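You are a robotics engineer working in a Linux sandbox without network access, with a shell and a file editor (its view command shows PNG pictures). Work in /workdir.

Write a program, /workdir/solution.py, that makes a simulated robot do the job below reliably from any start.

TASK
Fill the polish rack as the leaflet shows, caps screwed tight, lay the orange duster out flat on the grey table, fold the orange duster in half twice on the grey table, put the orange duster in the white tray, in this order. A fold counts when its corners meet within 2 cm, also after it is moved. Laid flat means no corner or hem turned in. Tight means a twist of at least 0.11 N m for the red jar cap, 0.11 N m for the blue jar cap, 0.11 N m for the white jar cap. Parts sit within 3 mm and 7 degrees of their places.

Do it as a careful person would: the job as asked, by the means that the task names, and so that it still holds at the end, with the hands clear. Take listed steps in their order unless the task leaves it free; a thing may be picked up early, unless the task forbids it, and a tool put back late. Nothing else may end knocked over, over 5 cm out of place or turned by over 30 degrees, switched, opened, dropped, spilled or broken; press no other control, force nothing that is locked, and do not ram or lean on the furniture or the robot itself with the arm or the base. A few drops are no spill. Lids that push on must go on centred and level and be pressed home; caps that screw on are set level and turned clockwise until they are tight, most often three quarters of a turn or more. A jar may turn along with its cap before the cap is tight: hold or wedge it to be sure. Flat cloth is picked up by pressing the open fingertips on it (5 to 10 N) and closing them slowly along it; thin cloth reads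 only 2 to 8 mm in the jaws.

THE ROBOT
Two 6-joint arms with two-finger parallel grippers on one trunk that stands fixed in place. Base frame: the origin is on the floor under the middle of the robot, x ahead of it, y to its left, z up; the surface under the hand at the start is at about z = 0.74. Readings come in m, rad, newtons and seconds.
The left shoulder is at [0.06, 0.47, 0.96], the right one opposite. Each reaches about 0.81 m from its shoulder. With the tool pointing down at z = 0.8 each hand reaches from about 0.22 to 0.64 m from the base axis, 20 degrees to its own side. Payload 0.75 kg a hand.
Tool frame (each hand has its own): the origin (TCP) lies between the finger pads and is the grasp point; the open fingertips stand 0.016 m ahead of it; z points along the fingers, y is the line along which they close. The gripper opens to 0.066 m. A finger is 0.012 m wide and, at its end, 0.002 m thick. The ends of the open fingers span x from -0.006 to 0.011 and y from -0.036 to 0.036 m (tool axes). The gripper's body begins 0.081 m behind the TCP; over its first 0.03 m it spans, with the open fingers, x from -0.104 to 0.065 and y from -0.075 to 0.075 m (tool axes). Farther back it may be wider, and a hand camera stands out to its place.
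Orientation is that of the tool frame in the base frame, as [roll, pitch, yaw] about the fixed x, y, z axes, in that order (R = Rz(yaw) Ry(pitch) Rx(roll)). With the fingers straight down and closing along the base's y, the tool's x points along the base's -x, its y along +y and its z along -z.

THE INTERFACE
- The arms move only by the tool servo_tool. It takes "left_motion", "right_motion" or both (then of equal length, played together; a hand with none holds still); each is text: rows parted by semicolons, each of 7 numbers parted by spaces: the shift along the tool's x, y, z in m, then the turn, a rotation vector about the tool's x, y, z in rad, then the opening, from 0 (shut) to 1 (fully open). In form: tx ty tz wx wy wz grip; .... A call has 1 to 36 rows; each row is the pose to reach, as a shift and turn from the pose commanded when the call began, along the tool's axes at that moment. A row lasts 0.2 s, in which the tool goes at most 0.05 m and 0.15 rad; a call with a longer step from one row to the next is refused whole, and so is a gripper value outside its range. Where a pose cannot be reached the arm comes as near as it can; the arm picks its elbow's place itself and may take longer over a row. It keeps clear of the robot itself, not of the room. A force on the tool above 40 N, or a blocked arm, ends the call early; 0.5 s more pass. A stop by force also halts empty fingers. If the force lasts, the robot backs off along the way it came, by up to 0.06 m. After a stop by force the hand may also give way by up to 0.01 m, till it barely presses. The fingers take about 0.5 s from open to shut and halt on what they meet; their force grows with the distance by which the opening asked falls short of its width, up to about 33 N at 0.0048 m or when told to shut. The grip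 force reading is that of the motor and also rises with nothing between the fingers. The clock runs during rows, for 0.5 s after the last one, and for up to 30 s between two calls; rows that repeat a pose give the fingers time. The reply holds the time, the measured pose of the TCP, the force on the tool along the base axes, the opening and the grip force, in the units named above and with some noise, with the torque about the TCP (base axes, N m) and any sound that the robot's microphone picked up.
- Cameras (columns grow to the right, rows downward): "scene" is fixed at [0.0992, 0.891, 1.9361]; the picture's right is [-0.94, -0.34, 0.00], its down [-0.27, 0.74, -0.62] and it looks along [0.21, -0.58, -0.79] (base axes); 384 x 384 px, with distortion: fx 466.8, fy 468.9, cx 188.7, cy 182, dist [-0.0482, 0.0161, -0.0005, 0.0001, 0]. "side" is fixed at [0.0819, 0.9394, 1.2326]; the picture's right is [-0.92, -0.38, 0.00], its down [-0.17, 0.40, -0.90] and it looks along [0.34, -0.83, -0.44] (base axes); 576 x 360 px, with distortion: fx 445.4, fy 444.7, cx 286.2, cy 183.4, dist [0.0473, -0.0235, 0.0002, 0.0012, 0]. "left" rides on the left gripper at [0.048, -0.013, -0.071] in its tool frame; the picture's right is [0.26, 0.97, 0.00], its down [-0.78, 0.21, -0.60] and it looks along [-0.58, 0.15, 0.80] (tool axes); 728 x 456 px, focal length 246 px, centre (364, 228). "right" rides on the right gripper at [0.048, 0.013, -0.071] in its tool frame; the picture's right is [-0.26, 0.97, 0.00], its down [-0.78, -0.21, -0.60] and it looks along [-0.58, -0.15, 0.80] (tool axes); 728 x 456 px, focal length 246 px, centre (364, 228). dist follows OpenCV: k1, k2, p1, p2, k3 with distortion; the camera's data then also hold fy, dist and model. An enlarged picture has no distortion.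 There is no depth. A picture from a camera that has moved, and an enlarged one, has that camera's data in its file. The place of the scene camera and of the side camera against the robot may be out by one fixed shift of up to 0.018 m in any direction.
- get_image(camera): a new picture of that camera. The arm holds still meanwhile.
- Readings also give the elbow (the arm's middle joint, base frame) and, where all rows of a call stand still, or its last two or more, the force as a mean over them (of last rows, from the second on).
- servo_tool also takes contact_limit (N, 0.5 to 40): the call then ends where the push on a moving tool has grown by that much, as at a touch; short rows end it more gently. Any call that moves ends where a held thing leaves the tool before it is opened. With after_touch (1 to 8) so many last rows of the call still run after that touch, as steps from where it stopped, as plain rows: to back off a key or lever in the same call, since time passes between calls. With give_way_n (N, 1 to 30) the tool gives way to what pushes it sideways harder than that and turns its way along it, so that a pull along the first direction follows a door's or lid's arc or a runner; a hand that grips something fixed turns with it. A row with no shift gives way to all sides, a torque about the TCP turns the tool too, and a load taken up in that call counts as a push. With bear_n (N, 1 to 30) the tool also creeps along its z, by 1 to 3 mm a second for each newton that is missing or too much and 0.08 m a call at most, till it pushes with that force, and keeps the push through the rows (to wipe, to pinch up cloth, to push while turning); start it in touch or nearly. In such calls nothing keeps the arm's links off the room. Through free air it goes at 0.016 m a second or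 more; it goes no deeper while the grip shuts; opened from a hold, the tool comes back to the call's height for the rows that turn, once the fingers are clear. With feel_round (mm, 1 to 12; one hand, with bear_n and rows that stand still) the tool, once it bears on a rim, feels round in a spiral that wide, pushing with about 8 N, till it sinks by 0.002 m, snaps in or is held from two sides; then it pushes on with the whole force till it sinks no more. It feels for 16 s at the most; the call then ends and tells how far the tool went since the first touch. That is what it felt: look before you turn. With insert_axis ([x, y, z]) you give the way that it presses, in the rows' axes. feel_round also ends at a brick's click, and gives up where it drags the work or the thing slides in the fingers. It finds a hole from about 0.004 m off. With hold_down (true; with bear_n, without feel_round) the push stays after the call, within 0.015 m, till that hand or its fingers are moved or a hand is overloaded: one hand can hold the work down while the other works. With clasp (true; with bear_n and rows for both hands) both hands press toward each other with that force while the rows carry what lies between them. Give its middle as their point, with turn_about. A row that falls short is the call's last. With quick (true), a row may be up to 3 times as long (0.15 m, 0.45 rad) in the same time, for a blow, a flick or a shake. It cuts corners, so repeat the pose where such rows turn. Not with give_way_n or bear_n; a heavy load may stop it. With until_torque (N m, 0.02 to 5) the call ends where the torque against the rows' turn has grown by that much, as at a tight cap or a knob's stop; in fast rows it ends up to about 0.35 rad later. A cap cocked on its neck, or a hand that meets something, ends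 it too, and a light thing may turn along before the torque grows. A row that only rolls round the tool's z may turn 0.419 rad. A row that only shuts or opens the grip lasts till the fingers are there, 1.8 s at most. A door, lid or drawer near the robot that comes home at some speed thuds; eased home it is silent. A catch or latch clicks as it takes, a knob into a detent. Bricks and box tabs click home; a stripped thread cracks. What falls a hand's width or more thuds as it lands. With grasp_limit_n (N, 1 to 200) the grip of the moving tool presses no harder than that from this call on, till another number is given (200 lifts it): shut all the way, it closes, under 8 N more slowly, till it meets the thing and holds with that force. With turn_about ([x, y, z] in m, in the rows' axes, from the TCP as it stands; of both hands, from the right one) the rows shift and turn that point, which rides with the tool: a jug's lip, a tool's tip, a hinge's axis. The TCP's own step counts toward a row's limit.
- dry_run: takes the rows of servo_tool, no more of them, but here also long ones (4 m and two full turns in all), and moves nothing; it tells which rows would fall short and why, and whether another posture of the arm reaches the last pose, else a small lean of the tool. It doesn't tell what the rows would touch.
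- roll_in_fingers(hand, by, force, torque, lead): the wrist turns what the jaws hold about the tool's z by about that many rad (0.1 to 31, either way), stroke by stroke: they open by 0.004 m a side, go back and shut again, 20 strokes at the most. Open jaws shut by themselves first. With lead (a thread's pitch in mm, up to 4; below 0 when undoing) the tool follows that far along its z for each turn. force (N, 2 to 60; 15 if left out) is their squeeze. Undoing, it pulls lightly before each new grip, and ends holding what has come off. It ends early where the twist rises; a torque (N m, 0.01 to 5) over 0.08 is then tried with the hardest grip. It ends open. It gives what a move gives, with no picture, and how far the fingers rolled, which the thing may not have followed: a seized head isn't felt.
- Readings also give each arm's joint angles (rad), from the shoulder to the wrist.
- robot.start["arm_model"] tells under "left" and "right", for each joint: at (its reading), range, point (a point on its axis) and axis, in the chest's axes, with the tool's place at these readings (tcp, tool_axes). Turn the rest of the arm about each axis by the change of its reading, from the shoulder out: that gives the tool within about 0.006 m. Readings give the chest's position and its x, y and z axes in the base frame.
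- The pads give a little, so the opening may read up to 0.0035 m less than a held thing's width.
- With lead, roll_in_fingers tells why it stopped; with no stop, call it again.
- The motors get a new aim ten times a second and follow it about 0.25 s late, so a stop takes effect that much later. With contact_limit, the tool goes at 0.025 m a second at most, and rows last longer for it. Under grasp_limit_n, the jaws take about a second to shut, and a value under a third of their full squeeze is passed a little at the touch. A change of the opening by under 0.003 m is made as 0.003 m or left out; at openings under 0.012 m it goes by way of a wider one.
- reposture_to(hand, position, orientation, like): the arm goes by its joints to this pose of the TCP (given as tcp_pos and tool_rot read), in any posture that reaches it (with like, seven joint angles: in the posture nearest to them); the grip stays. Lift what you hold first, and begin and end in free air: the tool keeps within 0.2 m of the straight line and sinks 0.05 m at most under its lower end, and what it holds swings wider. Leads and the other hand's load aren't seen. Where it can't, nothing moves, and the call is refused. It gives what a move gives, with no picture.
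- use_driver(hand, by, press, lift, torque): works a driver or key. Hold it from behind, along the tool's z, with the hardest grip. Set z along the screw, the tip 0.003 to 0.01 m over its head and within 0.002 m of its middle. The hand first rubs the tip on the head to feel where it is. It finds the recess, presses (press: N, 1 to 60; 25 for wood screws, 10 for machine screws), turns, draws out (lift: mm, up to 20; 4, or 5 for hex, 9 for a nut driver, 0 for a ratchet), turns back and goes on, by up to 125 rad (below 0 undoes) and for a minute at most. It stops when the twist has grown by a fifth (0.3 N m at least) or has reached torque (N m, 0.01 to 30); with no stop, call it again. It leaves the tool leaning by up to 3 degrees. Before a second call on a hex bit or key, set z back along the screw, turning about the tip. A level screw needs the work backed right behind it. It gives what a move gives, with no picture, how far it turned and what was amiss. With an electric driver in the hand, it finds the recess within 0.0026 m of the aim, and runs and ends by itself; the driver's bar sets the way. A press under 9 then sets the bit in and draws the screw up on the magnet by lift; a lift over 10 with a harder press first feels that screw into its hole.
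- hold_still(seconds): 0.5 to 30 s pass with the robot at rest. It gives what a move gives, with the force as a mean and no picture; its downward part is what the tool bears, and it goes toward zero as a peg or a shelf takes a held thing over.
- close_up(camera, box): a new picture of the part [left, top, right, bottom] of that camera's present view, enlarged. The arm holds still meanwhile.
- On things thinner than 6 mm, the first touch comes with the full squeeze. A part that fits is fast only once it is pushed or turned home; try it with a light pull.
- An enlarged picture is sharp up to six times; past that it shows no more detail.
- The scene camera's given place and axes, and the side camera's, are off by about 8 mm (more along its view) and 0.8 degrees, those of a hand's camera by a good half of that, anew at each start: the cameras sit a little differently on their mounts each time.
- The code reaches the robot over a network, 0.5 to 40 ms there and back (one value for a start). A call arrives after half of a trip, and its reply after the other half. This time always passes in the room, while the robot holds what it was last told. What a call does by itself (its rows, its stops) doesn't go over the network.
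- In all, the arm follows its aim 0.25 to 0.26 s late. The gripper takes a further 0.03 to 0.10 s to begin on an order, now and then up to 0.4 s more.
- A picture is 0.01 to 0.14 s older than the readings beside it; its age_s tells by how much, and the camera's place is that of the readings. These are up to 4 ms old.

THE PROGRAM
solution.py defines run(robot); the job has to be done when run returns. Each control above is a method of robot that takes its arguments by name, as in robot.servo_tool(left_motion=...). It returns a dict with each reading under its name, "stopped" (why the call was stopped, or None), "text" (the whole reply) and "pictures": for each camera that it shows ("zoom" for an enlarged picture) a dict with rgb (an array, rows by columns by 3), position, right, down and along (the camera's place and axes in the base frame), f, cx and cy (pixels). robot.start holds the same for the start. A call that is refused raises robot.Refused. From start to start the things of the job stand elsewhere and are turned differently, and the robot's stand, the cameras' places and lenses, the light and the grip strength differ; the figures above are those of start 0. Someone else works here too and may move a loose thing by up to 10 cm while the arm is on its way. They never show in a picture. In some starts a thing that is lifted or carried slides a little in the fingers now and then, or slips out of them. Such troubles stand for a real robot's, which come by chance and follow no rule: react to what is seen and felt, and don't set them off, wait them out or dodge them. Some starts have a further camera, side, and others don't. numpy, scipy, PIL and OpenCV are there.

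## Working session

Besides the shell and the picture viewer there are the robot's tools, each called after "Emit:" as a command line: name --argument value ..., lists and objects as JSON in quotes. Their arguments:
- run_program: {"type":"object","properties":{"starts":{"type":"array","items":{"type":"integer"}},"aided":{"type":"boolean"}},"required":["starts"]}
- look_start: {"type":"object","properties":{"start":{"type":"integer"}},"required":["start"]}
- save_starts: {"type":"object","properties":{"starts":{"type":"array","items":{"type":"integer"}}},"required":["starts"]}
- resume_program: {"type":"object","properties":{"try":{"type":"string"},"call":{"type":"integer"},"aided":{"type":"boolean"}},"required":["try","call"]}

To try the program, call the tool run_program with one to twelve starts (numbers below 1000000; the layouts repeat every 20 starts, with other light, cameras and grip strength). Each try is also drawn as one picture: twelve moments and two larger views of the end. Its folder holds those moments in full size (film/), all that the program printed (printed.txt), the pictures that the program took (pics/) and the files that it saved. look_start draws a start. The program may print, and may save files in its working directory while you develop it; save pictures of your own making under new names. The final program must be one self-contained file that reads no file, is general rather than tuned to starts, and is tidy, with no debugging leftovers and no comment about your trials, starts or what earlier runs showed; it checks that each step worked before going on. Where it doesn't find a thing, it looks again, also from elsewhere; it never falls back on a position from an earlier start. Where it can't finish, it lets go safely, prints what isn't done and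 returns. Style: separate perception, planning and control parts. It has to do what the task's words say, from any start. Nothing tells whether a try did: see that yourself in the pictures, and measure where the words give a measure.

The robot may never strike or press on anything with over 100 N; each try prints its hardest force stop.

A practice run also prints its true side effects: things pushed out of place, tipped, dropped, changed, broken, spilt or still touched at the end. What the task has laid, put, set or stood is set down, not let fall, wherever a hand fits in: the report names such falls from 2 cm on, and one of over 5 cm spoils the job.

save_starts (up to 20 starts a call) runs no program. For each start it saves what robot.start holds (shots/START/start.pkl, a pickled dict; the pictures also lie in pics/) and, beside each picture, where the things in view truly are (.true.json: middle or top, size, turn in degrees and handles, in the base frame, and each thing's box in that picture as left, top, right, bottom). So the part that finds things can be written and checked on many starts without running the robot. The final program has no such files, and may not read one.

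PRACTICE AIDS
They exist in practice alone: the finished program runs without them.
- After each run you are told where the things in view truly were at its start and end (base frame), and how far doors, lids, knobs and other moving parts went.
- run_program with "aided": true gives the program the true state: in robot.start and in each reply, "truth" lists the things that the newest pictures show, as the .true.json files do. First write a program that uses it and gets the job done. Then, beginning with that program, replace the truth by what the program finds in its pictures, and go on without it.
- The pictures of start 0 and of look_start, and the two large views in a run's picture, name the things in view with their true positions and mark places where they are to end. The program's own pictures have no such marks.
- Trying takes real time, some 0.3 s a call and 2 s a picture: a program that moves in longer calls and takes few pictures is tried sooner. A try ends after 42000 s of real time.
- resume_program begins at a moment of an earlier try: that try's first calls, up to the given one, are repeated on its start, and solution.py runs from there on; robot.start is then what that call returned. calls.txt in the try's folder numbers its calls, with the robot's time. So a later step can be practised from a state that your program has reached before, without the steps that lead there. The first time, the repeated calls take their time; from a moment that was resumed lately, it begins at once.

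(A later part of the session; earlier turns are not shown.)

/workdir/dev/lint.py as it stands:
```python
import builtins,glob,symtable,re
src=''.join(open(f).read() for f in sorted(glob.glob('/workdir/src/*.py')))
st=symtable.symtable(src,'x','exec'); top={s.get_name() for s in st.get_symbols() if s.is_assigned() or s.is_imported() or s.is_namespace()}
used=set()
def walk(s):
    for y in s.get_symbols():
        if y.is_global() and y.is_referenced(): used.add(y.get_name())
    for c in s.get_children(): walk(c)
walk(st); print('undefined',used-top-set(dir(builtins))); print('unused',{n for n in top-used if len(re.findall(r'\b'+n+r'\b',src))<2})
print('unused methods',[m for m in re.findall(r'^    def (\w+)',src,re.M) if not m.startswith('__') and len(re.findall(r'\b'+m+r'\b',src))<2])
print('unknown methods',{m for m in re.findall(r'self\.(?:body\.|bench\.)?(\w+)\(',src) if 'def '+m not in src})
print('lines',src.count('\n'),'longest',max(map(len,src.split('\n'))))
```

```bash
cd /workdir && cat src/k_rack_job.py
```

```text
SAFE_HEIGHT = MAT + 0.085
FULL_FORCE = 200
# With this grip the pads slip on a cap once it is well past tight.
CAP_FORCE = 17
TIGHT_TWIST = 0.11
POCKET_DEPTH = RACK_TOP - RACK_FLOOR
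STROKE_START, STROKE_END = 2.6, -2.1


class RackWork:
    """Fills the rack with the left hand."""

    def __init__(self, bench):
        self.bench, self.body, self.arm = bench, bench.body, bench.body.left
        self.parts = leaflet_parts()
        self.seated = []
        self.ground = bench.rack @ pose(position=[-0.11, 0.03, 0.02])
        self.grip = self.taken_from = None

    def seat(self, part, depth=CAP_SET):
        rise = JAR.size[2] - depth if part.form is CAP else 0
        return self.bench.rack @ pose(position=[POCKET_X, POCKETS[part.pocket], RACK_FLOOR + rise])

    def obstacles(self, but):
        boxes = [(self.bench.rack, RACK_SIZE)]
        for part in self.parts:
            if part is not but and part.frame is not None:
                boxes += solid_boxes(part.form, self.seat(part, CAP_TIGHT) if part in self.seated else part.frame)
        return boxes

    def rise(self):
        """Lifts the hand clear of everything on the mat."""
        lift = SAFE_HEIGHT - apply(self.arm.tool, PAD)[2]
        if lift > 0.004:
            self.body.move({self.arm: nearest_reachable(self.arm, shifted(self.arm.tool, lift * Z))}, speed=0.12)

    def register_rack(self, view):
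        """Takes the rack's pose from a view; tells whether the view showed it."""
        contents = [apply(inv(self.bench.rack) @ self.seat(part, CAP_TIGHT), part.form.points) for part in self.seated]
        rack = refit_rack(view, self.bench.rack, contents)
        if rack is not None:
            self.bench.rack = rack
            for points in contents:
                view.hide(apply(rack, points))
        return rack is not None

    def views_of(self, points, sides):
        views = []
        for side in sides:
            self.body.move({self.arm: vantage(self.arm, points, heading(side))}, grip=1, rest=2)
            views.append(self.body.look(self.arm, points, 0.03))
        return views

    def survey(self, wanted):
        """Finds the rack and the loose parts, looking closer, farther and from other sides until the wanted part shows."""
        self.rise()
        for widen, sides in ((0, (0.0, 2.2, -2.2)), (0.08, (3.1, 1.5, -1.5)), (0.16, (0.7, -0.7, 2.6))):
            ground = apply(self.ground, along_outline(rectangle(0, 0, 0.28 + widen, 0.36 + widen, 0), 0.06)[0])
            views = self.views_of(ground, sides)
            if not any([self.register_rack(view) for view in views[::-1]]):
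                self.bench.search_rack(self.arm)
            taken = [apply(self.bench.rack, RACK_OUTLINE)]
            for part in self.parts:
                if part not in self.seated:
                    part.frame = find_part(views, part, ground.mean(axis=0), 0.28, taken)
                    taken += [] if part.frame is None else [apply(part.frame, part.form.points)]
            for top in top_candidates(views, wanted, ground.mean(axis=0), 0.28, taken)[:2]:
                if wanted.frame is None:
                    wanted.frame = find_part(self.views_of(top + rectangle(0, 0, 0.1, 0.1, 0), sides), wanted, top, 0.04, taken)
            if wanted.frame is not None:
                return
        raise Setback(f"the {wanted.name} was not found")

    def hover_over(self, part):
        """Brings the open hand over the part and looks, until the part stands where the hand expects it."""
        for _ in range(5):
            grip = choose_grip(self.arm, part, self.seat(part), self.obstacles(part))
            taking = part.frame @ grip.tool
            hover = shifted(taking, -taking[:3, 2] * (SAFE_HEIGHT - apply(taking, PAD)[2]))
            self.rise()
            self.body.move({self.arm: nearest_reachable(self.arm, hover)}, grip=1, rest=2)
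            view = self.body.look(self.arm, apply(part.frame, part.form.points), 0.02)
            fit = best_pose([view], part.form, [part.frame], part.frame, tilt=0.01)
            if fit.matched < 0.6 or fit.visible < 0.4:
                self.survey(part)
                continue
            moved, part.frame = norm(fit.frame[:3, 3] - part.frame[:3, 3]), fit.frame
            if moved < 0.01:
                return grip
        raise Setback(f"the {part.name} could not be made out")

    def take(self, part, grip):
        """Grips the part and lifts it a little."""
        taking = part.frame @ grip.tool
        gap = max(part.form.size[2] - part.form.shoulder - 0.008, 0) + part.form.bite + 0.005
        target, way = apply(taking, PAD), taking[:3, 2]
        self.body.move({self.arm: shifted(taking, -(gap + 0.006) * way)}, speed=0.1, grip=grip.opening / FULL_OPENING)
        self.body.creep(self.arm, PAD, target, way, [gap])
        self.body.line_up(self.arm, PAD, target, way, within=0.0012)
        if self.body.creep(self.arm, PAD, target, way, [0.55 * gap, 0.004, 0, 0]) > 0.004:
            raise Setback(f"the fingers met something on their way to the {part.name}")
        self.body.line_up(self.arm, PAD, target, way, within=0.0012)
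        self.body.set_grip([self.arm], 0, grasp_limit_n=CAP_FORCE if part.form is CAP else FULL_FORCE)
        self.grip = Grip(inv(squared_in_jaws(inv(self.arm.tool) @ part.frame, grip)), grip.width, grip.opening)
        self.check_hold(part)
        self.taken_from = self.arm.tool
        self.body.move({self.arm: shifted(self.arm.tool, 0.014 * Z)}, speed=0.06, rest=1)
        self.see_in_hand(part)

    def check_hold(self, part):
        if not -0.005 < self.arm.opening - self.grip.width < 0.004:
            raise Setback(f"the {part.name} is not between the fingers")

    def see_in_hand(self, part):
        """Measures how the part sits in the fingers."""
        self.check_hold(part)
        expected = self.arm.tool @ inv(self.grip.tool)
        view = self.body.look(self.arm, apply(expected, part.form.points), 0.008)
        fit = fit_in_hand(view, part.form, expected)
        if fit.matched < 0.6:
            raise Setback(f"the {part.name} sits askew in the fingers")
        self.grip.tool = inv(fit.frame) @ view.tool

    def cross_to(self, part, goal):
        """Carries the part over to a pose of the tool, as low as is safe."""
        outline = [along_outline(rectangle(0, 0, *part.form.size[:2], z), 0.008)[0] for z in (0, 0.015)]
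        way = lowest_crossing(self.arm, goal, apply(inv(self.grip.tool), np.vstack(outline)), self.obstacles(part))
        if self.body.move({self.arm: way[0]}, speed=0.1) or self.body.follow({self.arm: way[1:]}, speed=0.1):
            raise Setback(f"the way with the {part.name} was cut short")

    def carry(self, part, depth):
        """Holds the part over its seat and looks at both, until neither has shifted; returns the seat's pose."""
        for _ in range(4):
            cost, seat = choose_turn(self.arm, part.form, self.seat(part), self.grip, self.arm.joints[5], self.obstacles(part))
            if cost == np.inf:
                raise Setback(f"the {part.name} cannot be set into its place as it is held")
            turn, goal = inv(self.seat(part)) @ seat, shifted(seat @ self.grip.tool, (depth + 0.014) * Z)
            self.cross_to(part, goal)
            self.body.move({self.arm: shifted(goal, -0.004 * Z)}, speed=0.08, rest=2)
            self.see_in_hand(part)
            view = self.body.look(self.arm)
            view.hide(apply(view.tool @ inv(self.grip.tool), part.form.points))
            if not self.register_rack(view):
                raise Setback("the rack is not where it was")
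            seat = self.seat(part) @ turn
            miss = inv(seat) @ self.arm.tool @ inv(self.grip.tool)
            if norm(miss[:2, 3]) < 0.008 and np.all(np.abs(rotvec(miss[:3, :3])) < [0.05, 0.05, 1 if part.form is CAP else 0.03]):
                return seat
        raise Setback(f"the {part.name} cannot be brought over its place")

    def lower(self, part, seat, depth):
        """Lowers the held part in, feeling for the way where it catches; tells whether it is then seen to sit."""
        foot, target = inv(self.grip.tool)[:3, 3], seat[:3, 3]
        twist = rotvec(seat[:3, :3] @ self.grip.tool[:3, :3] @ self.arm.tool[:3, :3].T)[2]
        if part.form is not CAP and abs(twist) > 0.008:
            self.body.roll(self.arm, -twist)
        self.body.creep(self.arm, foot, target, -Z, [depth + 0.006, depth + 0.003, depth + 0.003])
        self.body.line_up(self.arm, foot, target - 0.0005 * X, -Z)
        if self.body.stir_down(self.arm, foot, target + max(depth - 0.007, 0) * Z - 0.0005 * X) > 0.003:
            self.body.feel_in(self.arm)
        if self.body.creep(self.arm, foot, target, -Z, [0.003, -0.001]) > 0.55 * depth:
            return False
        return fit_in_seat(self.body.look(self.arm, apply(seat, part.form.points), 0.012), part, seat) is not None

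    def set_in(self, part):
        depth = CAP_SET if part.form is CAP else POCKET_DEPTH
        for _ in range(4):
            seat = self.carry(part, depth)
            if self.lower(part, seat, depth):
                self.taken_from = None
                return
            self.body.move({self.arm: shifted(seat @ self.grip.tool, (depth + 0.014) * Z)}, speed=0.05, rest=1)
            self.see_in_hand(part)
        raise Setback(f"the {part.name} does not go into its place")

    def grip_cap_anew(self, cap, turned):
        """Opens the fingers, rolls the wrist back and grips the cap squarely."""
        self.body.set_grip([self.arm], CAP.size[0] + 0.011)
        target = apply(self.seat(cap), (CAP.size[2] - CAP.bite + 0.001 - min(turned * THREAD_LEAD, CAP_TIGHT - CAP_SET)) * Z)
        tool = pose(downward(self.arm.bearing_to(target) + STROKE_START), target + FINGERTIP * Z)
        for _ in range(4):
            if norm(self.arm.tool[:3, 3] - tool[:3, 3]) > 0.003 or angle_between(self.arm.tool[:3, 2], -Z) > 0.035:
                self.body.move({self.arm: shifted(tool, 0.005 * Z)}, turn_rate=0.72)
                self.body.creep(self.arm, FINGERTIP * Z, target, -Z, [0, 0])
            while self.arm.joints[5] < STROKE_START - 0.3:
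                self.body.roll(self.arm, max(self.arm.joints[5] - STROKE_START, -1.7))
            self.body.line_up(self.arm, FINGERTIP * Z, target, -Z)
            if norm(apply(self.arm.tool, FINGERTIP * Z) - target) < 0.003:
                break
        self.body.set_grip([self.arm], 0, grasp_limit_n=CAP_FORCE + max(0.0, turned - 12))
        if abs(self.arm.opening - CAP.size[0]) > 0.004:
            raise Setback(f"the {cap.name} is not on its jar")

    def tighten(self, friction):
        """Turns on in small steps; tells whether the cap resists, twice over, with well more than the twist asked for."""
        twists = [self.arm.twist - friction]
        while len(twists) < 7 and abs(self.arm.opening - CAP.size[0]) < 0.003:
            self.body.roll(self.arm, 0.1)
            twists.append(self.arm.twist - friction)
            if np.mean(sorted(twists)[-2:]) > TIGHT_TWIST + 0.08:
                return True
        return np.median(twists) > TIGHT_TWIST + 0.02

    def screw_tight(self, cap, held_true):
        """Turns the cap stroke by stroke until it is tight."""
        turned, idle_twists = 0.0, [0.05]
        while turned < 20:
            if not held_true or self.arm.joints[5] < STROKE_END + 0.3:
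                self.grip_cap_anew(cap, turned)
            start, friction = self.arm.joints[5], max(0.04, np.median(idle_twists))
            stopped = self.body.roll(self.arm, min(start - STROKE_END, 1.7), THREAD_LEAD, 0.14 if turned < 7 else 0.08, until_torque=0.12)
            if abs(self.arm.opening - CAP.size[0]) > 0.004:
                raise Setback(f"the fingers slipped off the {cap.name}")
            held_true = not stopped and self.arm.twist < friction + 0.09
            if held_true:
                idle_twists.append(self.arm.twist)
            elif self.tighten(friction):
                return
            turned += start - self.arm.joints[5]
        raise Setback(f"the {cap.name} does not get tight")

    def put_down(self, part):
        """Sets the held part down where it was taken from."""
        self.cross_to(part, shifted(self.taken_from, 0.018 * Z))
        points = apply(inv(self.grip.tool), part.form.points)
        lowest = points[np.argmin(points @ self.taken_from[2, :3])]
        ground = at_height(apply(self.taken_from, lowest), apply(part.frame, part.form.points)[:, 2].min())
        self.body.creep(self.arm, lowest, ground, -Z, [0.006, 0.001])
        self.taken_from = None

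    def let_go(self, part):
        """Opens the fingers and lifts the hand away; a part that is not in its place is first put down."""
        for _ in range(3):
            with contextlib.suppress(Setback):
                if self.taken_from is not None and self.arm.opening > 0.012:
                    self.put_down(part)
        self.taken_from = None
        self.body.set_grip([self.arm], self.arm.opening + 0.008)
        if apply(self.arm.tool, PAD)[2] < SAFE_HEIGHT - 0.02:
            back = shifted(self.arm.tool, -0.028 * self.arm.tool[:3, 2])
            self.body.move({self.arm: nearest_reachable(self.arm, back)}, speed=0.08)
        self.rise()

    def height_over_seat(self, part):
        """Looks at the part's place; returns how high over its seat the part stands there, or None if it does not."""
        self.body.set_grip([self.arm], FULL_OPENING)
        for side in (None, 3.1, 0.0):
            if side is not None:
                self.body.move({self.arm: vantage(self.arm, apply(self.bench.rack, RACK_OUTLINE), heading(side))}, rest=2)
            if self.register_rack(self.body.look(self.arm)):
                seat = self.seat(part, CAP_TIGHT)
                frame = fit_in_seat(self.body.look(self.arm, apply(seat, part.form.points), 0.015), part, seat)
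                if frame is not None:
                    part.frame = frame
                    return (inv(seat) @ frame)[2, 3]
        part.frame = None
        return None

    def put_in(self, part):
        on_jar = False
        for _ in range(6):
            tight = part.form is not CAP
            try:
                if not on_jar:
                    if part.frame is None:
                        self.survey(part)
                    self.take(part, self.hover_over(part))
                    self.set_in(part)
                if part.form is CAP:
                    held = inv(self.grip.tool)
                    self.screw_tight(part, not on_jar and angle_between(held[:3, 2], -Z) < 0.06 and norm(held[:2, 3]) < 0.002)
                    tight = True
            except Setback as setback:
                print(f"Trying again, as {setback}.")
            self.let_go(part)
            height = self.height_over_seat(part)
            if tight and height is not None and height < 0.002:
                self.seated.append(part)
                return
            on_jar = part.form is CAP and height is not None
        raise Setback(f"the {part.name} would not go into its place")

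    def fill(self):
        self.body.move({self.arm: nearest_reachable(self.arm, pose(downward(), apply(self.bench.rack, [-0.02, 0, 0.12])))})
        self.body.warm_up(self.arm)
        for part in self.parts:
            self.put_in(part)
```

```bash
cd /workdir && cat src/c_views.py src/d_rack.py src/f_table.py
```

```text
# ======================================================================================
# Perception: pictures and edges
# ======================================================================================

PICTURE = np.array([728, 456])
FOCAL = 246.0
FAINTEST_EDGE = 2.5
# Cross-sections of a finger, from its tip back: tool z, half width, thickness.
FINGER = np.array([[17, 6.5, 3], [-22, 12, 24], [-30, 13, 35], [-40, 14, 42], [-56, 16, 42]]) / 1000


def camera_pose(picture):
    axes = np.column_stack([picture["right"], picture["down"], picture["along"]])
    return pose(Rotation.from_matrix(axes).as_matrix(), picture["position"])


def zoom_box(camera, points, margin):
    """The part of a hand camera's view that holds the points, with a margin round them."""
    local = apply(inv(camera), np.atleast_2d(points))
    depth = np.maximum(local[:, 2:], 0.02)
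    where, spread = FOCAL * local[:, :2] / depth, FOCAL * margin * norm(local)[:, None] / depth ** 2
    low, high = (where - spread).min(axis=0), (where + spread).max(axis=0)
    half = np.clip(np.max((high - low) / PICTURE), 1 / 6, 1) * PICTURE / 2
    middle = np.clip((PICTURE + low + high) / 2, half, PICTURE - half)
    return [int(round(value)) for value in (*(middle - half), *(middle + half))]


def pixels(image, where):
    """Interpolates an image at an array of (column, row) places."""
    flat = (where.reshape(-1, 2) - 0.5).astype(np.float32)
    count = len(flat)
    grid = np.resize(flat, (-(-count // 1024), 1024, 2))
    values = cv2.remap(image, grid, None, cv2.INTER_LINEAR, borderMode=cv2.BORDER_CONSTANT)
    return values.reshape(-1, *image.shape[2:])[:count].reshape(*where.shape[:-1], *image.shape[2:])


def pinhole(camera, points, focal=FOCAL, centre=PICTURE / 2):
    local = apply(inv(camera), points)
    return local[..., :2] / np.maximum(local[..., 2:], 1e-3) * focal + centre


def clear_of_fingers(mount, opening, focal=FOCAL, centre=PICTURE / 2):
    """A mask of the pixels that the fingers leave clear."""
    clear = np.zeros(PICTURE[::-1], np.uint8)
    clear[2:-2, 2:-2] = 1
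    for side in (-1, 1):
        sections = [[[x, side * (opening / 2 + y), z] for x in (-half, half) for y in (-0.0007, thick)]
                    for z, half, thick in FINGER]
        sections.append([[x, side * (opening / 2 + y), -0.06] for x in (0.02, 0.03) for y in (0, 0.05)])
        for a, b in zip(sections, sections[1:]):
            corners = np.clip(pinhole(mount, a + b, focal, centre), -2e4, 2e4)
            cv2.fillConvexPoly(clear, cv2.convexHull(corners.astype(np.int32)), 0)
    return clear


def line_field(colours, blur):
    """How clearly each pixel lies on an edge, as a vector at twice the angle of the edge's normal."""
    shades = np.log(cv2.GaussianBlur(colours, (0, 0), blur / 2) + 0.08).astype(np.float32)
    slopes = (cv2.Sobel(shades, -1, 1, 0) + 1j * cv2.Sobel(shades, -1, 0, 1)) * blur
    lines = (slopes ** 2).mean(axis=2) / ((np.abs(slopes) ** 2).mean(axis=2) + 0.3)
    return cv2.GaussianBlur(np.dstack([lines.real, lines.imag]).astype(np.float32), (0, 0), blur)


def line_vectors(tangents):
    """What line_field holds at edges that run in these directions."""
    angles = 2 * bearing(tangents.T) + np.pi
    return np.column_stack([np.cos(angles), np.sin(angles)])


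class View:
    """A hand camera's picture, with the camera's calibrated pose and the parts that the fingers leave clear."""

    def __init__(self, picture, arm):
        self.rgb = cv2.GaussianBlur(picture["rgb"].astype(np.float32), (0, 0), 0.8)
        self.focal, self.centre = picture["f"], np.array([picture["cx"], picture["cy"]])
        self.joints, self.opening = arm.joints, arm.opening
        self.aim = inv(arm.reported @ arm.mount) @ camera_pose(picture)
        self.locate(arm)

    def locate(self, arm):
        self.tool = arm.true_tool(self.joints, arm.errors)
        self.camera = self.tool @ arm.true_mount(arm.errors) @ self.aim
        self.clear = clear_of_fingers(inv(self.tool) @ self.camera, self.opening, self.focal, self.centre)

    @property
    def eye(self):
        return self.camera[:3, 3]

    def project(self, points, camera=None):
        return pinhole(self.camera if camera is None else camera, points, self.focal, self.centre)

    def hide(self, points):
        """Marks what lies behind a thing as out of sight."""
        cv2.fillConvexPoly(self.clear, cv2.convexHull(np.clip(self.project(points), -2e4, 2e4).astype(np.int32)), 0)

    def sees(self, points, margin=0.0):
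        """Which points are in sight, by a margin in radians."""
        size = 1 + 2 * round(margin * self.focal)
        return pixels(cv2.erode(self.clear, np.ones((size, size))) if margin else self.clear, self.project(points)) > 0

    def colours(self, points):
        return pixels(self.rgb, self.project(points))

    def white(self):
        """The colour of the grey table, which fills much of the view, in this picture's light."""
        colours = self.rgb[::4, ::4][self.clear[::4, ::4] > 0]
        greys = colours[np.ptp(colours, axis=1) < 0.3 * colours.max(axis=1)]
        if len(greys) < 50:
            return np.full(3, 160.0)
        light = greys.sum(axis=1)
        return np.median(greys[light > 0.75 * np.percentile(light, 90)], axis=0)

    def tints(self, points):
        """Red against green, blue against green, and brightness, as logarithms relative to the table's grey."""
        logs = np.log(self.colours(points) / self.white() + 0.02)
        return logs @ np.array([[1, -1, 0], [0, -1, 1], [1 / 3] * 3]).T

    def edges_near(self, points, directions, span):
        """Seeks the strongest edge across each model point, up to `span` metres to either side.

        Returns the places found, the normals there and the edges' strengths (zero where hidden).
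        """
        where = self.project(points)
        tangents = unit(self.project(points + 1e-4 * directions) - where)
        normals = np.column_stack([-tangents[:, 1], tangents[:, 0]])
        width = max(1.5, span * self.focal / norm(points.mean(axis=0) - self.eye))
        steps = np.arange(-width - 1, width + 1.01, 0.5)
        lines = where[:, None] + steps[:, None] * normals[:, None]
        profile = sum(pixels(self.rgb, lines + k * tangents[:, None]) for k in (-1.5, 0, 1.5)) / 3
        slope = norm(profile[:, 2:] - profile[:, :-2]) * (pixels(self.clear, lines)[:, 1:-1] > 0)
        best = np.argmax(slope[:, 1:-1] * (1 - 0.3 * (steps[2:-2] / width) ** 2), axis=1) + 1
        before, peak, after = (slope[np.arange(len(best)), best + k] for k in (-1, 0, 1))
        offset = steps[best + 1] + 0.5 * np.clip((before - after) / np.minimum(2 * (before + after - 2 * peak), -1e-6), -1, 1)
        summit = (peak >= np.maximum(before, after)) & (np.minimum(before, after) > 0)
        return where + offset[:, None] * normals, normals, peak * summit


@dataclass
class Shape:
    """A rigid thing's model: convex solids, which show their outlines, and closed lines on its upper side."""
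    solids: list
    lines: list
    spacing: float = 0.002

    def edges(self, eye):
        """Points and directions along the edges that show from this place in the model's frame."""
        turn, found = turning(Z, -eye), []

        def flat(points):
            rays = (points - eye) @ turn
            return (rays[:, :2] / rays[:, 2:]).astype(np.float32)

        hulls = [solid[cv2.convexHull(flat(solid), returnPoints=False).ravel()] for solid in self.solids]
        outlines = [(hull, hulls[:k] + hulls[k + 1:]) for k, hull in enumerate(hulls)]
        outlines += [(line, [hull for hull in hulls if hull[:, 2].max() > line[0, 2] + 0.005]) for line in self.lines]
        for outline, covers in outlines:
            points, directions = along_outline(outline, self.spacing)
            for cover in map(flat, covers):
                free = [cv2.pointPolygonTest(cover, point, False) < 0 for point in flat(points).tolist()]
                points, directions = points[free], directions[free]
            found.append((points, directions))
        return [np.vstack(lists) for lists in zip(*found)]


@dataclass
class Fit:
    """A model's pose, with the share of its edges that is in view and the share of these that the pictures bear out."""
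    frame: np.ndarray
    visible: float = 0.0
    matched: float = 0.0

    @property
    def merit(self):
        return self.matched * min(self.visible, 0.7)


def fit_shape(views, shape, frame, spans, slack=(1,) * 6, floor=0.0):
    """Draws a model onto the pictures' edges, over ever shorter spans.

    `slack` tells how far it is likely to shift and turn about its own axes. What lies below `floor` is hidden.
    """
    start = frame
    for span in spans:
        samples, total, visible = [], 0, 0
        for view in views:
            points, directions = shape.edges(apply(inv(frame), view.eye))
            exposed = apply(frame, points)[:, 2] > floor
            points, directions = points[exposed], directions[exposed]
            seen = view.sees(apply(frame, points)) if len(points) else np.zeros(0, bool)
            total, visible = total + len(points), visible + seen.sum()
            if seen.any():
                places, normals, strength = view.edges_near(apply(frame, points), directions @ frame[:3, :3].T, span)
                good = strength > FAINTEST_EDGE
                samples.append((view, points[good], places[good], normals[good], norm(frame[:3, 3] - view.eye) / view.focal))
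        if sum(len(sample[1]) for sample in samples) < 20:
            return Fit(frame)

        def misses(twist):
            moved = frame @ nudge(twist)
            stray = inv(start) @ moved
            gaps = [((view.project(apply(moved, points)) - places) * normals).sum(axis=1) * size
                    for view, points, places, normals, size in samples]
            return np.r_[np.concatenate(gaps), 0.002 * np.r_[stray[:3, 3], cv2.Rodrigues(stray[:3, :3])[0].ravel()] / slack]

        def loss(squares):
            values = np.array([np.log1p(squares), 1 / (1 + squares), -1 / (1 + squares) ** 2])
            values[:, -6:] = [squares[-6:], np.ones(6), np.zeros(6)]
            return values

        fit = least_squares(misses, np.zeros(6), loss=loss, f_scale=span / 5, x_scale=[0.01] * 3 + [0.2] * 3, max_nfev=12)
        frame = frame @ nudge(fit.x)
    sizes = np.concatenate([np.full(len(sample[1]), sample[4]) for sample in samples])
    return Fit(frame, visible / total, np.sum(np.abs(fit.fun[:-6]) < np.maximum(0.0006, 0.7 * sizes)) / visible)


class Chart:
    """A grid on a level plane, onto which pictures are laid as if seen from above."""

    def __init__(self, low, high, z, cell):
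        self.low, self.z, self.cell = np.array(low[:2], float), z, cell
        xs, ys = (np.arange(a, b, cell) for a, b in zip(low[:2], high[:2]))
        self.points = np.stack([*np.meshgrid(xs, ys), np.full((len(ys), len(xs)), z)], axis=-1)

    def place(self, cells):
        flat = self.low + np.asarray(cells, float) * self.cell
        return np.concatenate([flat, np.full_like(flat[..., :1], self.z)], axis=-1)

    def cells(self, points):
        return (np.asarray(points)[..., :2] - self.low) / self.cell


@dataclass(eq=False)
class Pattern:
    """A low, boxy thing as it looks from above: its lines, six marks, its symmetry and how much a colour is like its own."""
    name: str
    size: tuple
    shape: Shape
    marks: np.ndarray
    turns: int
    likeness: object

    def box(self, margin=0.0):
        return np.vstack([rectangle(0, 0, self.size[0] + 2 * margin, self.size[1] + 2 * margin, z) for z in (0, self.size[2])])

    def slide(self, view, screen, reach, guesses):
        """Slides each guessed pose over the picture, as both appear on the plane `screen`.

        Returns (guess, shift) pairs, first those that best meet the picture's lines on ground of the right colour.
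        """
        chart = Chart([-reach - 0.18] * 2, [reach + 0.18] * 2, 0, 0.002)
        seen = view.sees(apply(screen, chart.points))
        colours = view.colours(apply(screen, chart.points)) / view.white() + 0.03
        lines = line_field(colours, 1.2) * cv2.erode(seen.astype(np.uint8), np.ones((7, 7)))[..., None]
        layers = np.dstack([lines, self.likeness(*np.moveaxis(colours, -1, 0)) * seen]).astype(np.float32)
        eye, (edges, directions), found = apply(inv(screen), view.eye), self.shape.edges(Z), []
        for guess in guesses:
            def cells(points):
                rays = apply(inv(screen) @ guess, points) - eye
                return np.clip((eye - rays * eye[2] / rays[:, 2:])[:, :2] / chart.cell + 90.5, 0, 180)

            stencil = np.zeros((181, 181, 3), np.float32)
            for margin, weight in ((0.02, -0.04), (0.0, 0.02)):
                cv2.fillConvexPoly(stencil, cv2.convexHull(cells(self.box(margin)).astype(np.int32)), (0, 0, weight))
            columns, rows = cells(edges).astype(int).T
            stencil[rows, columns, :2] = line_vectors(cells(edges + 1e-3 * directions) - cells(edges))
            _, score, _, where = cv2.minMaxLoc(cv2.matchTemplate(layers, stencil, cv2.TM_CCORR))
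            found.append((score, guess, screen[:3, :3] @ chart.place(np.add(where, 90))))
        return [match[1:] for match in sorted(found, key=lambda match: -match[0])]

    def guesses(self, view, place, reach):
        """The likeliest poses within reach of a place on the ground, from a view that looks down on it."""
        turned = [pose(rot(yaw * Z), place) for yaw in np.radians(np.arange(-180 / self.turns, 180 / self.turns, 4))]
        return [shifted(*match) for match in self.slide(view, pose(position=place + self.size[2] * Z), reach, turned)[:3]]

    def spot(self, view, frame):
        """The pose as this view alone gives it, or None; the camera may look some degrees astray."""
        def about_eye(turn):
            return pose(turn, view.eye - turn @ view.eye)

        centre = apply(frame, self.size[2] * Z)
        sight = centre - view.eye
        guesses = [about_eye(rot(roll * unit(sight))) @ shifted(frame, farther * sight)
                   for roll in np.radians([-8, -4, 0, 4, 8]) for farther in (-0.06, 0, 0.06)]
        fits = [fit_shape([view], self.shape, about_eye(turning(sight, sight + shift)) @ guess, (0.006, 0.004, 0.003, 0.002, 0.0015))
                for guess, shift in self.slide(view, pose(turning(Z, -sight), centre), 0.1, guesses)[:4]]
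        best = max(fits, key=lambda fit: fit.merit)
        return best.frame if best.visible > 0.45 and best.matched > 0.5 and best.frame[2, 2] > 0.97 else None


# ======================================================================================
# Perception: the rack, which also serves to calibrate the arms
# ======================================================================================

# The rack's frame lies on the mat, with x pointing away from the labels.
RACK_TOP = 0.026
RACK_SIZE = (0.082, 0.256, RACK_TOP)
RACK_FLOOR = 0.0105
POCKETS = {"coarse": 0.0955, "fine": 0.0355, "finish": -0.0245, "rough": -0.0725, "smooth": -0.1125}
POCKET_X = 0.005
RACK_OUTLINE = rectangle(0, 0, *RACK_SIZE)
RACK_MOUTHS = [rectangle(POCKET_X, y, *((0.0392, 0.0392) if y > -0.05 else (0.0512, 0.0232)), RACK_TOP)
               for y in POCKETS.values()]
RACK_LABELS = [rectangle(-0.032, y, 0.014, 0.032, 0.0085) for y in POCKETS.values()]
RACK_BODY = np.vstack([rectangle(0.009, 0, 0.064, 0.256, z) for z in (RACK_TOP, 0)])
RACK_LEDGE = np.vstack([rectangle(-0.032, 0, 0.018, 0.256, z) for z in (0.008, 0)])
RACK_MARKS = np.vstack([RACK_BODY[:4], RACK_LABELS[0][:1], RACK_LABELS[-1][:1]])
# Where its sides are in shade the rack's upper edges stand out against the mat, elsewhere its whole outline does.
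RACK_SHAPES = [Shape([], [RACK_BODY[:4], *RACK_MOUTHS, *RACK_LABELS], 0.003),
               Shape([RACK_BODY, RACK_LEDGE], RACK_MOUTHS + RACK_LABELS, 0.003)]
RACK = Pattern("rack", RACK_SIZE, RACK_SHAPES[0], RACK_MARKS, 1,
               lambda red, green, blue: np.clip(5 * (red - blue) / (red + blue), 0, 1))


def rack_pose(x, y, yaw):
    return pose(rot(yaw * Z), [x, y, MAT])


def refit_rack(view, rack, contents):
    """The rack's pose in a view, sought near its last pose and then farther off; None if the view does not show it.

    `contents` are clouds of points, in the rack's frame, round the things that hide parts of it.
    """
    def fitted(guess):
        masked = copy.copy(view)
        masked.clear = view.clear.copy()
        for points in contents:
            masked.hide(apply(guess, points))
        return max((fit_shape([masked], shape, guess, (0.005, 0.003, 0.002, 0.0012), (0.02, 0.02, 0.02, 0.01, 0.01, 0.1))
                    for shape in RACK_SHAPES), key=lambda fit: fit.matched)

    fits = [fitted(rack)]
    if fits[0].matched < 0.62:
        turned = [rack @ pose(rot(yaw * Z)) for yaw in np.radians(np.arange(-12, 13, 3))]
        fits += [fitted(shifted(*match)) for match in RACK.slide(view, rack @ pose(position=RACK_TOP * Z), 0.02, turned)[:2]]
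    fits = [fit for fit in fits if fit.visible > 0.12]
    if all(fit.matched < 0.5 for fit in fits):
        fits = [fit for fit in [fitted(RACK.guesses(view, at_height(rack[:3, 3], MAT), 0.14)[0])] if fit.visible > 0.45]
    best = max(fits, key=lambda fit: fit.matched, default=Fit(rack))
    return best.frame if best.matched >= 0.5 else None


def calibrate(arm, sightings, frames, free):
    """Fits the arm's errors, and the pose of the `free` pattern, to sightings; returns each sighting's misfit.

    A sighting is a view, a pattern and the pixels of its marks. `frames` holds the patterns' poses.
    """
    slack = np.r_[0.02, 0.02, 0.02, 0.06, 0.06, 0.06, [0.01] * 3, [0.008] * 3, [0.01] * 3]
    slack[[0, 6, 7]] *= 0.1 if free is RACK else 2

    def placed(pattern, values):
        return frames[pattern] @ nudge([values[15], values[16], 0, 0, 0, values[17]]) if pattern is free else frames[pattern]

    def misses(values):
        errors, mount = values[:15], arm.true_mount(values[:15])
        pixel_misses = [(view.project(apply(placed(pattern, values), pattern.marks), arm.true_tool(view.joints, errors) @ mount @ view.aim)
                         - seen).ravel() * FOCAL / view.focal for view, pattern, seen in sightings]
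        return np.r_[np.concatenate(pixel_misses), 0.5 * errors / slack, values[15:]]

    fit = least_squares(misses, np.r_[arm.errors, 0, 0, 0], x_scale=0.01)
    fit = least_squares(misses, fit.x, loss="cauchy", x_scale=0.01)
    arm.errors = fit.x[:15]
    frames.update({pattern: placed(pattern, fit.x) for pattern in frames})
    return np.abs(fit.fun[:-18]).reshape(len(sightings), -1).mean(axis=1)


# ======================================================================================
# Perception: the dish, the tray and the free part of the table
# ======================================================================================

def tray_pattern(name, size, radius, insets, turns, likeness):
    bend = [radius * heading(angle) for angle in np.linspace(0, 2 * np.pi, 16, endpoint=False) + np.pi / 16]
    rims = [np.array([point + np.sign(point) * [size[0] / 2 - radius - inset, size[1] / 2 - radius - inset, 0] + size[2] * Z
                      for point in bend]) for inset in insets]
    return Pattern(name, size, Shape([], rims, 0.003), along_outline(rectangle(0, 0, *size), sum(size[:2]) / 3)[0], turns, likeness)


DISH = tray_pattern("dish", (0.21, 0.24, 0.03), 0.016, [0.0021], 2, lambda red, green, blue: np.clip(4 * (blue - red) / (blue + red), 0, 1))
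TRAY = tray_pattern("tray", (0.215, 0.215, 0.025), 0.008, [0, 0.004], 4,
                    lambda red, green, blue: np.clip(6 * (np.minimum(red, blue) - 1), -0.5, 1))


def rim_share(view, pattern, frame):
    """The share of the rim, as far as it is in sight, at which the picture shows a line."""
    points, directions = along_outline(apply(frame, np.mean(pattern.shape.lines, axis=0)), 0.004)
    bands = points[:, None] + np.linspace(-0.008, 0.008, 17)[:, None] * np.cross(Z, directions)[:, None]
    seen = view.sees(bands).all(axis=1)
    return np.sum(seen & (np.ptp(view.tints(bands)[..., 2], axis=1) > 0.12)) / max(seen.sum(), 1)


def find_tray(view, pattern, place, reach):
    """The pose of the dish or the tray within reach of a place, or None."""
    floor = np.vstack([along_outline(pattern.box(-inset)[:4], 0.01)[0] for inset in (0.02, 0.035, 0.05, 0.07)]) + 0.004 * Z
    fits = [fit_shape([view], pattern.shape, guess, (0.008, 0.005, 0.003), (0.03, 0.03, 1e-4, 1e-4, 1e-4, 0.2))
            for guess in pattern.guesses(view, at_height(place, TABLE), reach)]
    for fit in sorted(fits, key=lambda fit: -fit.matched):
        points = apply(fit.frame, floor)
        tints = view.tints(points)[view.sees(points) & (orangeness(view.colours(points), view.white()) < -0.1)]
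        if fit.visible > 0.6 and fit.matched > 0.2 and len(tints) > 30:
            usual = np.median(tints, axis=0)
            plain = np.mean(np.all(np.abs(tints - usual) < [0.1, 0.1, 0.3], axis=1)) > 0.8
            blue = usual[1] - usual[0] > 0.2
            if blue if pattern is DISH else plain and not blue and rim_share(view, pattern, fit.frame) > 0.8:
                return fit.frame
    return None


def bare_run(view, start, direction):
    """How far bare table stretches from a point, as the median over some lines side by side; None if out of sight."""
    steps = np.arange(0, 0.45, 0.002)
    lines = start + steps[:, None] * direction + np.linspace(-0.04, 0.04, 9)[:, None, None] * np.cross(Z, direction)
    seen = view.sees(lines)
    ends = np.argmin(seen & np.all(np.abs(view.tints(lines)) < [0.12, 0.12, 0.45], axis=-1), axis=1)
    sure = seen[np.arange(len(ends)), np.minimum(ends + 3, len(steps) - 1)] & (ends > 0)
    return np.median(steps[ends[sure]]) if sure.sum() > 3 else None
```

```bash
cd /workdir && cat src/e_parts.py src/g_cloth.py; python dev/lint.py
```

```text
# ======================================================================================
# Perception: jars, caps and blocks
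# ======================================================================================

@dataclass
class Form:
    """A part's model, which stands on the origin, and how it may be held."""
    shape: Shape
    size: tuple
    turns: int
    shoulder: float
    bite: float

    @property
    def points(self):
        return np.vstack(self.shape.solids)


JAR = Form(Shape([rounded_box(0.034, 0.034, 0.0417, 0.0034), np.vstack([ring(0.0115, 0.0417), ring(0.0105, 0.053)])],
                 [ring(0.0105, 0.053)]), (0.034, 0.034, 0.053), turns=4, shoulder=0.0417, bite=0.019)
CAP = Form(Shape([np.vstack([ring(0.0154, 0), ring(0.0154, 0.0102), ring(0.0151, 0.0133), ring(0.0128, 0.015)])],
                 [ring(0.0151, 0.0133)], 0.0015), (0.031, 0.031, 0.015), turns=24, shoulder=0.015, bite=0.011)
BLOCK = Form(Shape([rounded_box(0.046, 0.0174, 0.056, 0.002)], [rectangle(0, 0, 0.0457, 0.0163, 0.0555)]),
             (0.046, 0.018, 0.056), turns=2, shoulder=0.056, bite=0.02)
# How far a cap reaches down over the jar's neck when it is set on, and when it is tight.
CAP_SET, CAP_TIGHT = 0.006, 0.0105
THREAD_LEAD = 0.0033 / (2 * np.pi)


@dataclass(eq=False)
class Part:
    """One of the things that go into the rack; its tint is given as a middle and a spread."""
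    name: str
    form: Form
    pocket: str
    tint: tuple
    spread: tuple
    frame: np.ndarray = None


def leaflet_parts():
    """The parts in the order in which the leaflet puts them in."""
    return [Part("coarse jar", JAR, "coarse", (0.33, -0.09, -0.1), (0.09, 0.06, 0.35)),
            Part("fine jar", JAR, "fine", (-0.12, 0.13, 0.05), (0.06, 0.06, 0.3)),
            Part("finish jar", JAR, "finish", (0.03, -0.1, 0.12), (0.04, 0.045, 0.3)),
            Part("red cap", CAP, "coarse", (0.95, -0.09, -0.6), (0.2, 0.1, 0.45)),
            Part("blue cap", CAP, "fine", (-0.31, 0.56, -0.55), (0.12, 0.12, 0.4)),
            Part("white cap", CAP, "finish", (0.02, -0.035, 0.22), (0.04, 0.04, 0.2)),
            Part("rough block", BLOCK, "rough", (-0.57, -0.53, -0.5), (0.12, 0.12, 0.45)),
            Part("smooth block", BLOCK, "smooth", (0.18, -1.08, -0.25), (0.12, 0.2, 0.45))]


def top_candidates(views, part, place, reach, taken):
    """Places at which the views show a patch of the part's colour at the height of its top, likeliest first."""
    chart = Chart(place - reach - 0.03, place + reach + 0.03, MAT + part.form.size[2] - 0.002, 0.002)
    votes, voters = 0.0, 0.6
    for view in views:
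        seen = view.sees(chart.points)
        votes += seen * np.exp(-0.5 * norm((view.tints(chart.points) - part.tint) / part.spread) ** 2)
        voters += seen
    share = ((votes / voters) ** 1.5).astype(np.float32)
    score = cv2.GaussianBlur(share, (0, 0), 3) - 0.7 * cv2.GaussianBlur(share, (0, 0), 9)
    for outline in taken:
        cv2.fillConvexPoly(score, cv2.convexHull(chart.cells(outline).astype(np.int32)), 0)
    peaks = (score == cv2.dilate(score, np.ones((13, 13)))) & (score > max(0.015, 0.3 * score.max()))
    return chart.points[peaks][np.argsort(-score[peaks])[:3]]


def resting_poses(form, place):
    """Ways to stand at a place: upright on the mat or the table, or tipped as on the mat's edge."""
    yaws = [0] if form is CAP else np.arange(0, 2 * np.pi / form.turns - 0.01, np.radians(11.25))
    tilts = [(MAT, np.zeros(3)), (TABLE, np.zeros(3))]
    tilts += [(TABLE, slope * heading(angle)) for slope in ((0.22, 0.38) if form is CAP else (0.24,))
              for angle in np.radians(np.arange(0, 360, 45))]
    poses = []
    for yaw, (ground, tilt) in itertools.product(yaws, tilts):
        turn = rot(tilt) @ rot(yaw * Z)
        lowest = (form.shape.solids[0] @ turn[2]).min()
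        poses.append(pose(turn, at_height(place - turn[:, 2] * form.size[2], ground - lowest)))
    return poses


def best_pose(views, form, guesses, like=np.eye(4), tilt=0.3):
    """Slides the guessed poses about over the pictures' edges, then fits the most promising ones."""
    shifts = Chart((-0.014, -0.014), (0.015, 0.015), 0, 0.002).points.reshape(-1, 1, 3)
    support = np.zeros((len(guesses), len(shifts)))
    for view in views:
        blur = max(1.0, 0.001 * view.focal / norm(guesses[0][:3, 3] - view.eye))
        field = line_field(view.rgb / view.white(), blur) * view.clear[..., None]
        for k, guess in enumerate(guesses):
            points, directions = form.shape.edges(apply(inv(guess), view.eye))
            ends = view.project(apply(guess, [points, points + 1e-3 * directions]))
            found = pixels(field, view.project(apply(guess, points) + shifts))
            support[k] += (found * line_vectors(ends[1] - ends[0])).sum(axis=2).mean(axis=1)
    starts = [shifted(guesses[k], shifts[np.argmax(support[k]), 0]) for k in np.argsort(-support.max(axis=1))[:5]]
    best = max((fit_shape(views, form.shape, start, (0.004, 0.003, 0.002, 0.0015), (0.02, 0.02, 0.02, tilt, tilt, 0.3))
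                for start in starts), key=lambda fit: fit.merit)
    best.frame = turned_like(form, best.frame, like)
    return best


def turned_like(form, frame, like):
    """Of all the poses in which the part looks the same, the one that is nearest to `like`."""
    spin = bearing(frame[:3, :3].T @ like[:3, 0])
    return frame @ pose(rot((spin if form is CAP else spin - wrap(spin, 2 * np.pi / form.turns)) * Z))


def fit_in_hand(view, form, expected):
    """The pose of a held part, which may have slid or swivelled between the jaws."""
    jaw_axis = np.abs(view.tool[:3, 1] @ expected[:3, :3])
    slack = (0.01,) * 3 + ((0.1,) * 3 if form is CAP else tuple(0.004 + 0.2 * jaw_axis ** 2))
    pads, fits = view.tool @ pose(position=0.01 * Z), []
    for swivel, slide in itertools.product((0, -0.17, 0.17, -0.38, 0.38, -0.65, 0.65), (0, 0.005, -0.005)):
        start = pads @ nudge([0, 0, slide, 0, swivel, 0]) @ inv(pads) @ expected
        fits.append(fit_shape([view], form.shape, start, (0.004, 0.0025, 0.0015, 0.001), slack))
        if fits[-1].matched > 0.8:
            break
    best = max(fits, key=lambda fit: fit.matched - 8 * norm(fit.frame[:3, 3] - expected[:3, 3]))
    best.frame = turned_like(form, best.frame, expected)
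    return best


def fit_in_seat(view, part, seat):
    """The pose of a part that stands in or just over its seat, or None if the view shows no such part."""
    starts = [shifted(seat, rise * Z) for rise in (0, 0.005, 0.01)]
    floor = seat[2, 3] - 1 if part.form is CAP else seat[2, 3] + RACK_TOP - RACK_FLOOR + 0.002
    best = max((fit_shape([view], part.form.shape, start, (0.003, 0.002, 0.0012), (0.003, 0.003, 0.02, 0.05, 0.05, 0.1), floor)
                for start in starts), key=lambda fit: fit.merit)
    if best.matched < 0.62 or best.visible < 0.3 or norm((inv(seat) @ best.frame)[:2, 3]) > 0.004:
        return None
    return best.frame


def rests_on_table(form, frame):
    lowest = apply(frame, form.points)[:, 2].min()
    return TABLE - 0.009 < lowest < MAT + 0.009


def find_part(views, part, place, reach, taken):
    """The pose of a loose part within reach of a place and outside the outlines that are taken, or None."""
    fits = [best_pose(views, part.form, resting_poses(part.form, top))
            for top in top_candidates(views, part, place, reach, taken)]
    fits = [fit for fit in fits if fit.visible > 0.4 and fit.matched > 0.4 and rests_on_table(part.form, fit.frame)]
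    if not fits:
        return None
    frame = max(fits, key=lambda fit: fit.merit).frame
    if angle_between(frame[:3, 2], Z) < 0.11:
        upright = turning(frame[:3, 2], Z) @ frame[:3, :3]
        return pose(upright, apply(frame, part.form.size[2] * Z) - part.form.size[2] * Z)
    return frame


def solid_boxes(form, frame):
    """Boxes that stand on the part's frame and together enclose it."""
    return [(frame, (*np.ptp(solid[:, :2], axis=0), solid[:, 2].max())) for solid in form.shape.solids]


# ======================================================================================
# Perception: the duster
# ======================================================================================

SIDE = 0.27
THICKNESS = 0.004
STEP = 0.002


def orangeness(colours, white):
    """Above zero for the duster's colour, below it for everything else."""
    red, green, blue = np.moveaxis(colours / white + 0.01, -1, 0)
    return np.minimum(np.log(red / green) - 0.31, np.log(green / blue) - 0.12)


def evenly_spaced(outline):
    """A closed outline, smoothed, running anticlockwise in steps of STEP."""
    if np.cross(outline, np.roll(outline, -1, axis=0))[:, 2].sum() < 0:
        outline = outline[::-1]
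    outline = np.mean([np.roll(outline, shift, axis=0) for shift in range(-2, 3)], axis=0)
    way = np.r_[0, np.cumsum(norm(np.diff(outline, axis=0)))]
    return np.column_stack([np.interp(np.arange(0, way[-1] + STEP / 2, STEP), way, values) for values in outline.T])


class Spread:
    """The duster's outline, as far as all the views agree on it."""

    def __init__(self, views, z=TABLE + THICKNESS):
        self.chart = chart = Chart((0.15, -0.7), (0.85, 0.6), z, 0.0015)
        seen = np.array([view.sees(chart.points, 0.02) for view in views])
        orange = np.array([orangeness(view.colours(chart.points), view.white()) > 0 for view in views]) & seen
        mask = (orange.any(axis=0) & (orange == seen).all(axis=0)).astype(np.uint8)
        mask = cv2.morphologyEx(cv2.morphologyEx(mask, cv2.MORPH_CLOSE, np.ones((3, 3))), cv2.MORPH_OPEN, np.ones((3, 3)))
        contours, _ = cv2.findContours(mask, cv2.RETR_EXTERNAL, cv2.CHAIN_APPROX_NONE)
        contour = max(contours, key=cv2.contourArea, default=np.zeros((1, 1, 2), np.int32))
        self.area = cv2.contourArea(contour) * chart.cell ** 2
        self.outline = evenly_spaced(chart.place(contour[:, 0]))
        self.mask = cv2.drawContours(np.zeros_like(mask), [contour], -1, 1, cv2.FILLED)
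        self.centre = chart.points[self.mask > 0].mean(axis=0)
        blind = cv2.dilate((~seen.any(axis=0)).astype(np.uint8), np.ones((7, 7)))
        self.unseen = self.outline[pixels(blind, chart.cells(self.outline) + 0.5) > 0]

    def at(self, index):
        return self.outline[np.asarray(index) % len(self.outline)]

    def covers(self, point):
        """Whether a point lies well inside the outline."""
        return pixels(self.mask, self.chart.cells([point]) + 0.5)[0] > 0 and norm((self.outline - point)[:, :2]).min() > 0.016

    def angles(self, reach):
        """The outline's inner angle at each of its points, measured over `reach` steps to either side."""
        ahead, behind = (np.roll(self.outline, shift, axis=0) - self.outline for shift in (-reach, reach))
        return (bearing(behind.T) - bearing(ahead.T)) % (2 * np.pi)

    def tips(self):
        """The outline's sharp points: their indices, and how much each looks like a corner of the duster."""
        near, middle, far = (self.angles(reach) for reach in (8, 14, 20))
        sharpness = near + middle
        sharpest = np.min([np.roll(sharpness, shift) for shift in range(-10, 11)], axis=0)
        found = np.flatnonzero((sharpness == sharpest) & (middle < 2.3))
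        misfit = ((near - 1.75) / 0.5) ** 2 + ((middle - 1.65) / 0.45) ** 2 + ((far - 1.6) / 0.5) ** 2
        return found, np.exp(-misfit[found] / 2)

    def inward(self, index):
        return unit(np.cross(Z, self.at(index + 5) - self.at(index - 5)))

    def axis(self, direction):
        """The way along a side of a squarish outline that is nearest to a direction."""
        angle = np.radians(cv2.minAreaRect(self.outline[:, :2].astype(np.float32))[2])
        return heading(bearing(direction) + wrap(angle - bearing(direction), np.pi / 2))

    def corners(self):
        """The far left, far right, near left and near right corners of a squarish outline."""
        ahead = self.axis(X)
        return self.outline[[np.argmax(self.outline @ (a * ahead + b * np.cross(Z, ahead))) for a in (1, -1) for b in (1, -1)]]

    def edge(self, point, inward):
        """Where the outline crosses the line through a point near it."""
        offsets = (self.outline - point) * [1, 1, 0]
        near = (norm(np.cross(offsets, inward)) < 0.006) & (norm(offsets) < 0.04)
        if not near.any():
            raise Setback("the duster's edge is not where it should be")
        return self.outline[near].mean(axis=0)

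    def spans(self):
        """The lengths of the left, right, far and near sides, and of the diagonals."""
        far_left, far_right, near_left, near_right = self.corners()
        return norm([far_left - near_left, far_right - near_right, far_left - far_right, near_left - near_right,
                     far_left - near_right, far_right - near_left])

    def is_rectangle(self, depth, width, tolerance):
        wanted = np.repeat([depth, width, np.hypot(depth, width)], 2)
        return not len(self.unseen) and np.all(np.abs(self.spans() - wanted) < tolerance) and self.area > 0.94 * depth * width

    def is_flat(self):
        """Whether all of the duster shows, with every corner out; the near hem may be a little wavy."""
        spans = self.spans()
        return (self.is_rectangle(SIDE, SIDE, 0.015) and self.area > 0.995 * SIDE ** 2 and spans[:3].min() > SIDE - 0.008
                and spans[4:].min() > np.sqrt(2) * SIDE - 0.012 and np.ptp(spans[4:]) < 0.014)

    def left_end(self, expected):
        """The far left corner of the duster folded once, and the way its far hem runs into it; None if it does not show."""
        index = np.argmax(self.outline @ (X + Y) - 9 * (norm((self.outline - expected)[:, :2]) > 0.06))
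        far_hem, left_hem = self.at(index - np.arange(8, 40)), self.at(index + np.arange(8, 50))
        onward, nearward = unit(far_hem[:8].mean(axis=0) - far_hem[-8:].mean(axis=0)), unit(left_hem[-8:].mean(axis=0) - left_hem[:8].mean(axis=0))
        if (norm((self.at(index) - expected)[:2]) > 0.06 or abs(onward @ nearward) > 0.25
                or norm(self.unseen - self.at(index)).min(initial=1) < 0.06):
            return None
        onward = unit(0.4 * onward + 0.6 * np.cross(nearward, Z))
        far = np.cross(onward, Z)
        return np.median(left_hem[:20] @ onward) * onward + np.median(far_hem[:15] @ far) * far + self.outline[0, 2] * Z, onward

    def handle(self, index, corner):
        """Where the inner fingertip lands for a pinch at a corner or a hem, the way inward, and its leeway."""
        inward = unit(unit(self.at(index + 12) - self.at(index)) + unit(self.at(index - 12) - self.at(index))) if corner else self.inward(index)
        return at_height(self.at(index) + (0.031 if corner else 0.024) * inward, TABLE), inward, 0.95 if corner else 0.6

    def handle_pairs(self):
        """Pairs of places that may lie on one hem, the likeliest first.

        Each comes with its merit and with how far apart the hands may draw it. The first place is a corner.
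        """
        (indices, likeness), found = self.tips(), []
        likeness = 0.1 + 0.9 * likeness
        for a, b in itertools.combinations(range(len(indices)), 2):
            chord, steps = norm(self.at(indices[a]) - self.at(indices[b])), indices[b] - indices[a]
            way = STEP * min(steps, len(self.outline) - steps)
            merit = likeness[a] * likeness[b] * (0.6 + 0.4 * np.exp(-((way - SIDE) / 0.03) ** 2)) * np.interp(chord, [0.1, 0.15, 0.28, 0.3], [0, 1, 1, 0.1])
            if merit > 0:
                found.append((merit, [self.handle(indices[k], True) for k in (a, b)], 0.22 if merit > 0.2 else chord - 0.02))
        for k, sense in itertools.product(range(len(indices)), (1, -1)):
            for steps in range(20, 132, 2):
                stretch = self.at(indices[k] + sense * np.arange(steps + 1)) - self.at(indices[k])
                if norm(np.cross(stretch, unit(stretch[-1]))).max() > 0.008:
                    break
            if steps * STEP > 0.14:
                handles = [self.handle(indices[k], True), self.handle(indices[k] + sense * (steps - 14), False)]
                found.append((0.5 * likeness[k] * steps * STEP / SIDE, handles, 0))
        return sorted(found, key=lambda pair: -pair[0])


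undefined set()
unused set()
unused methods []
unknown methods {'likeness'}
lines 2481 longest 156
```

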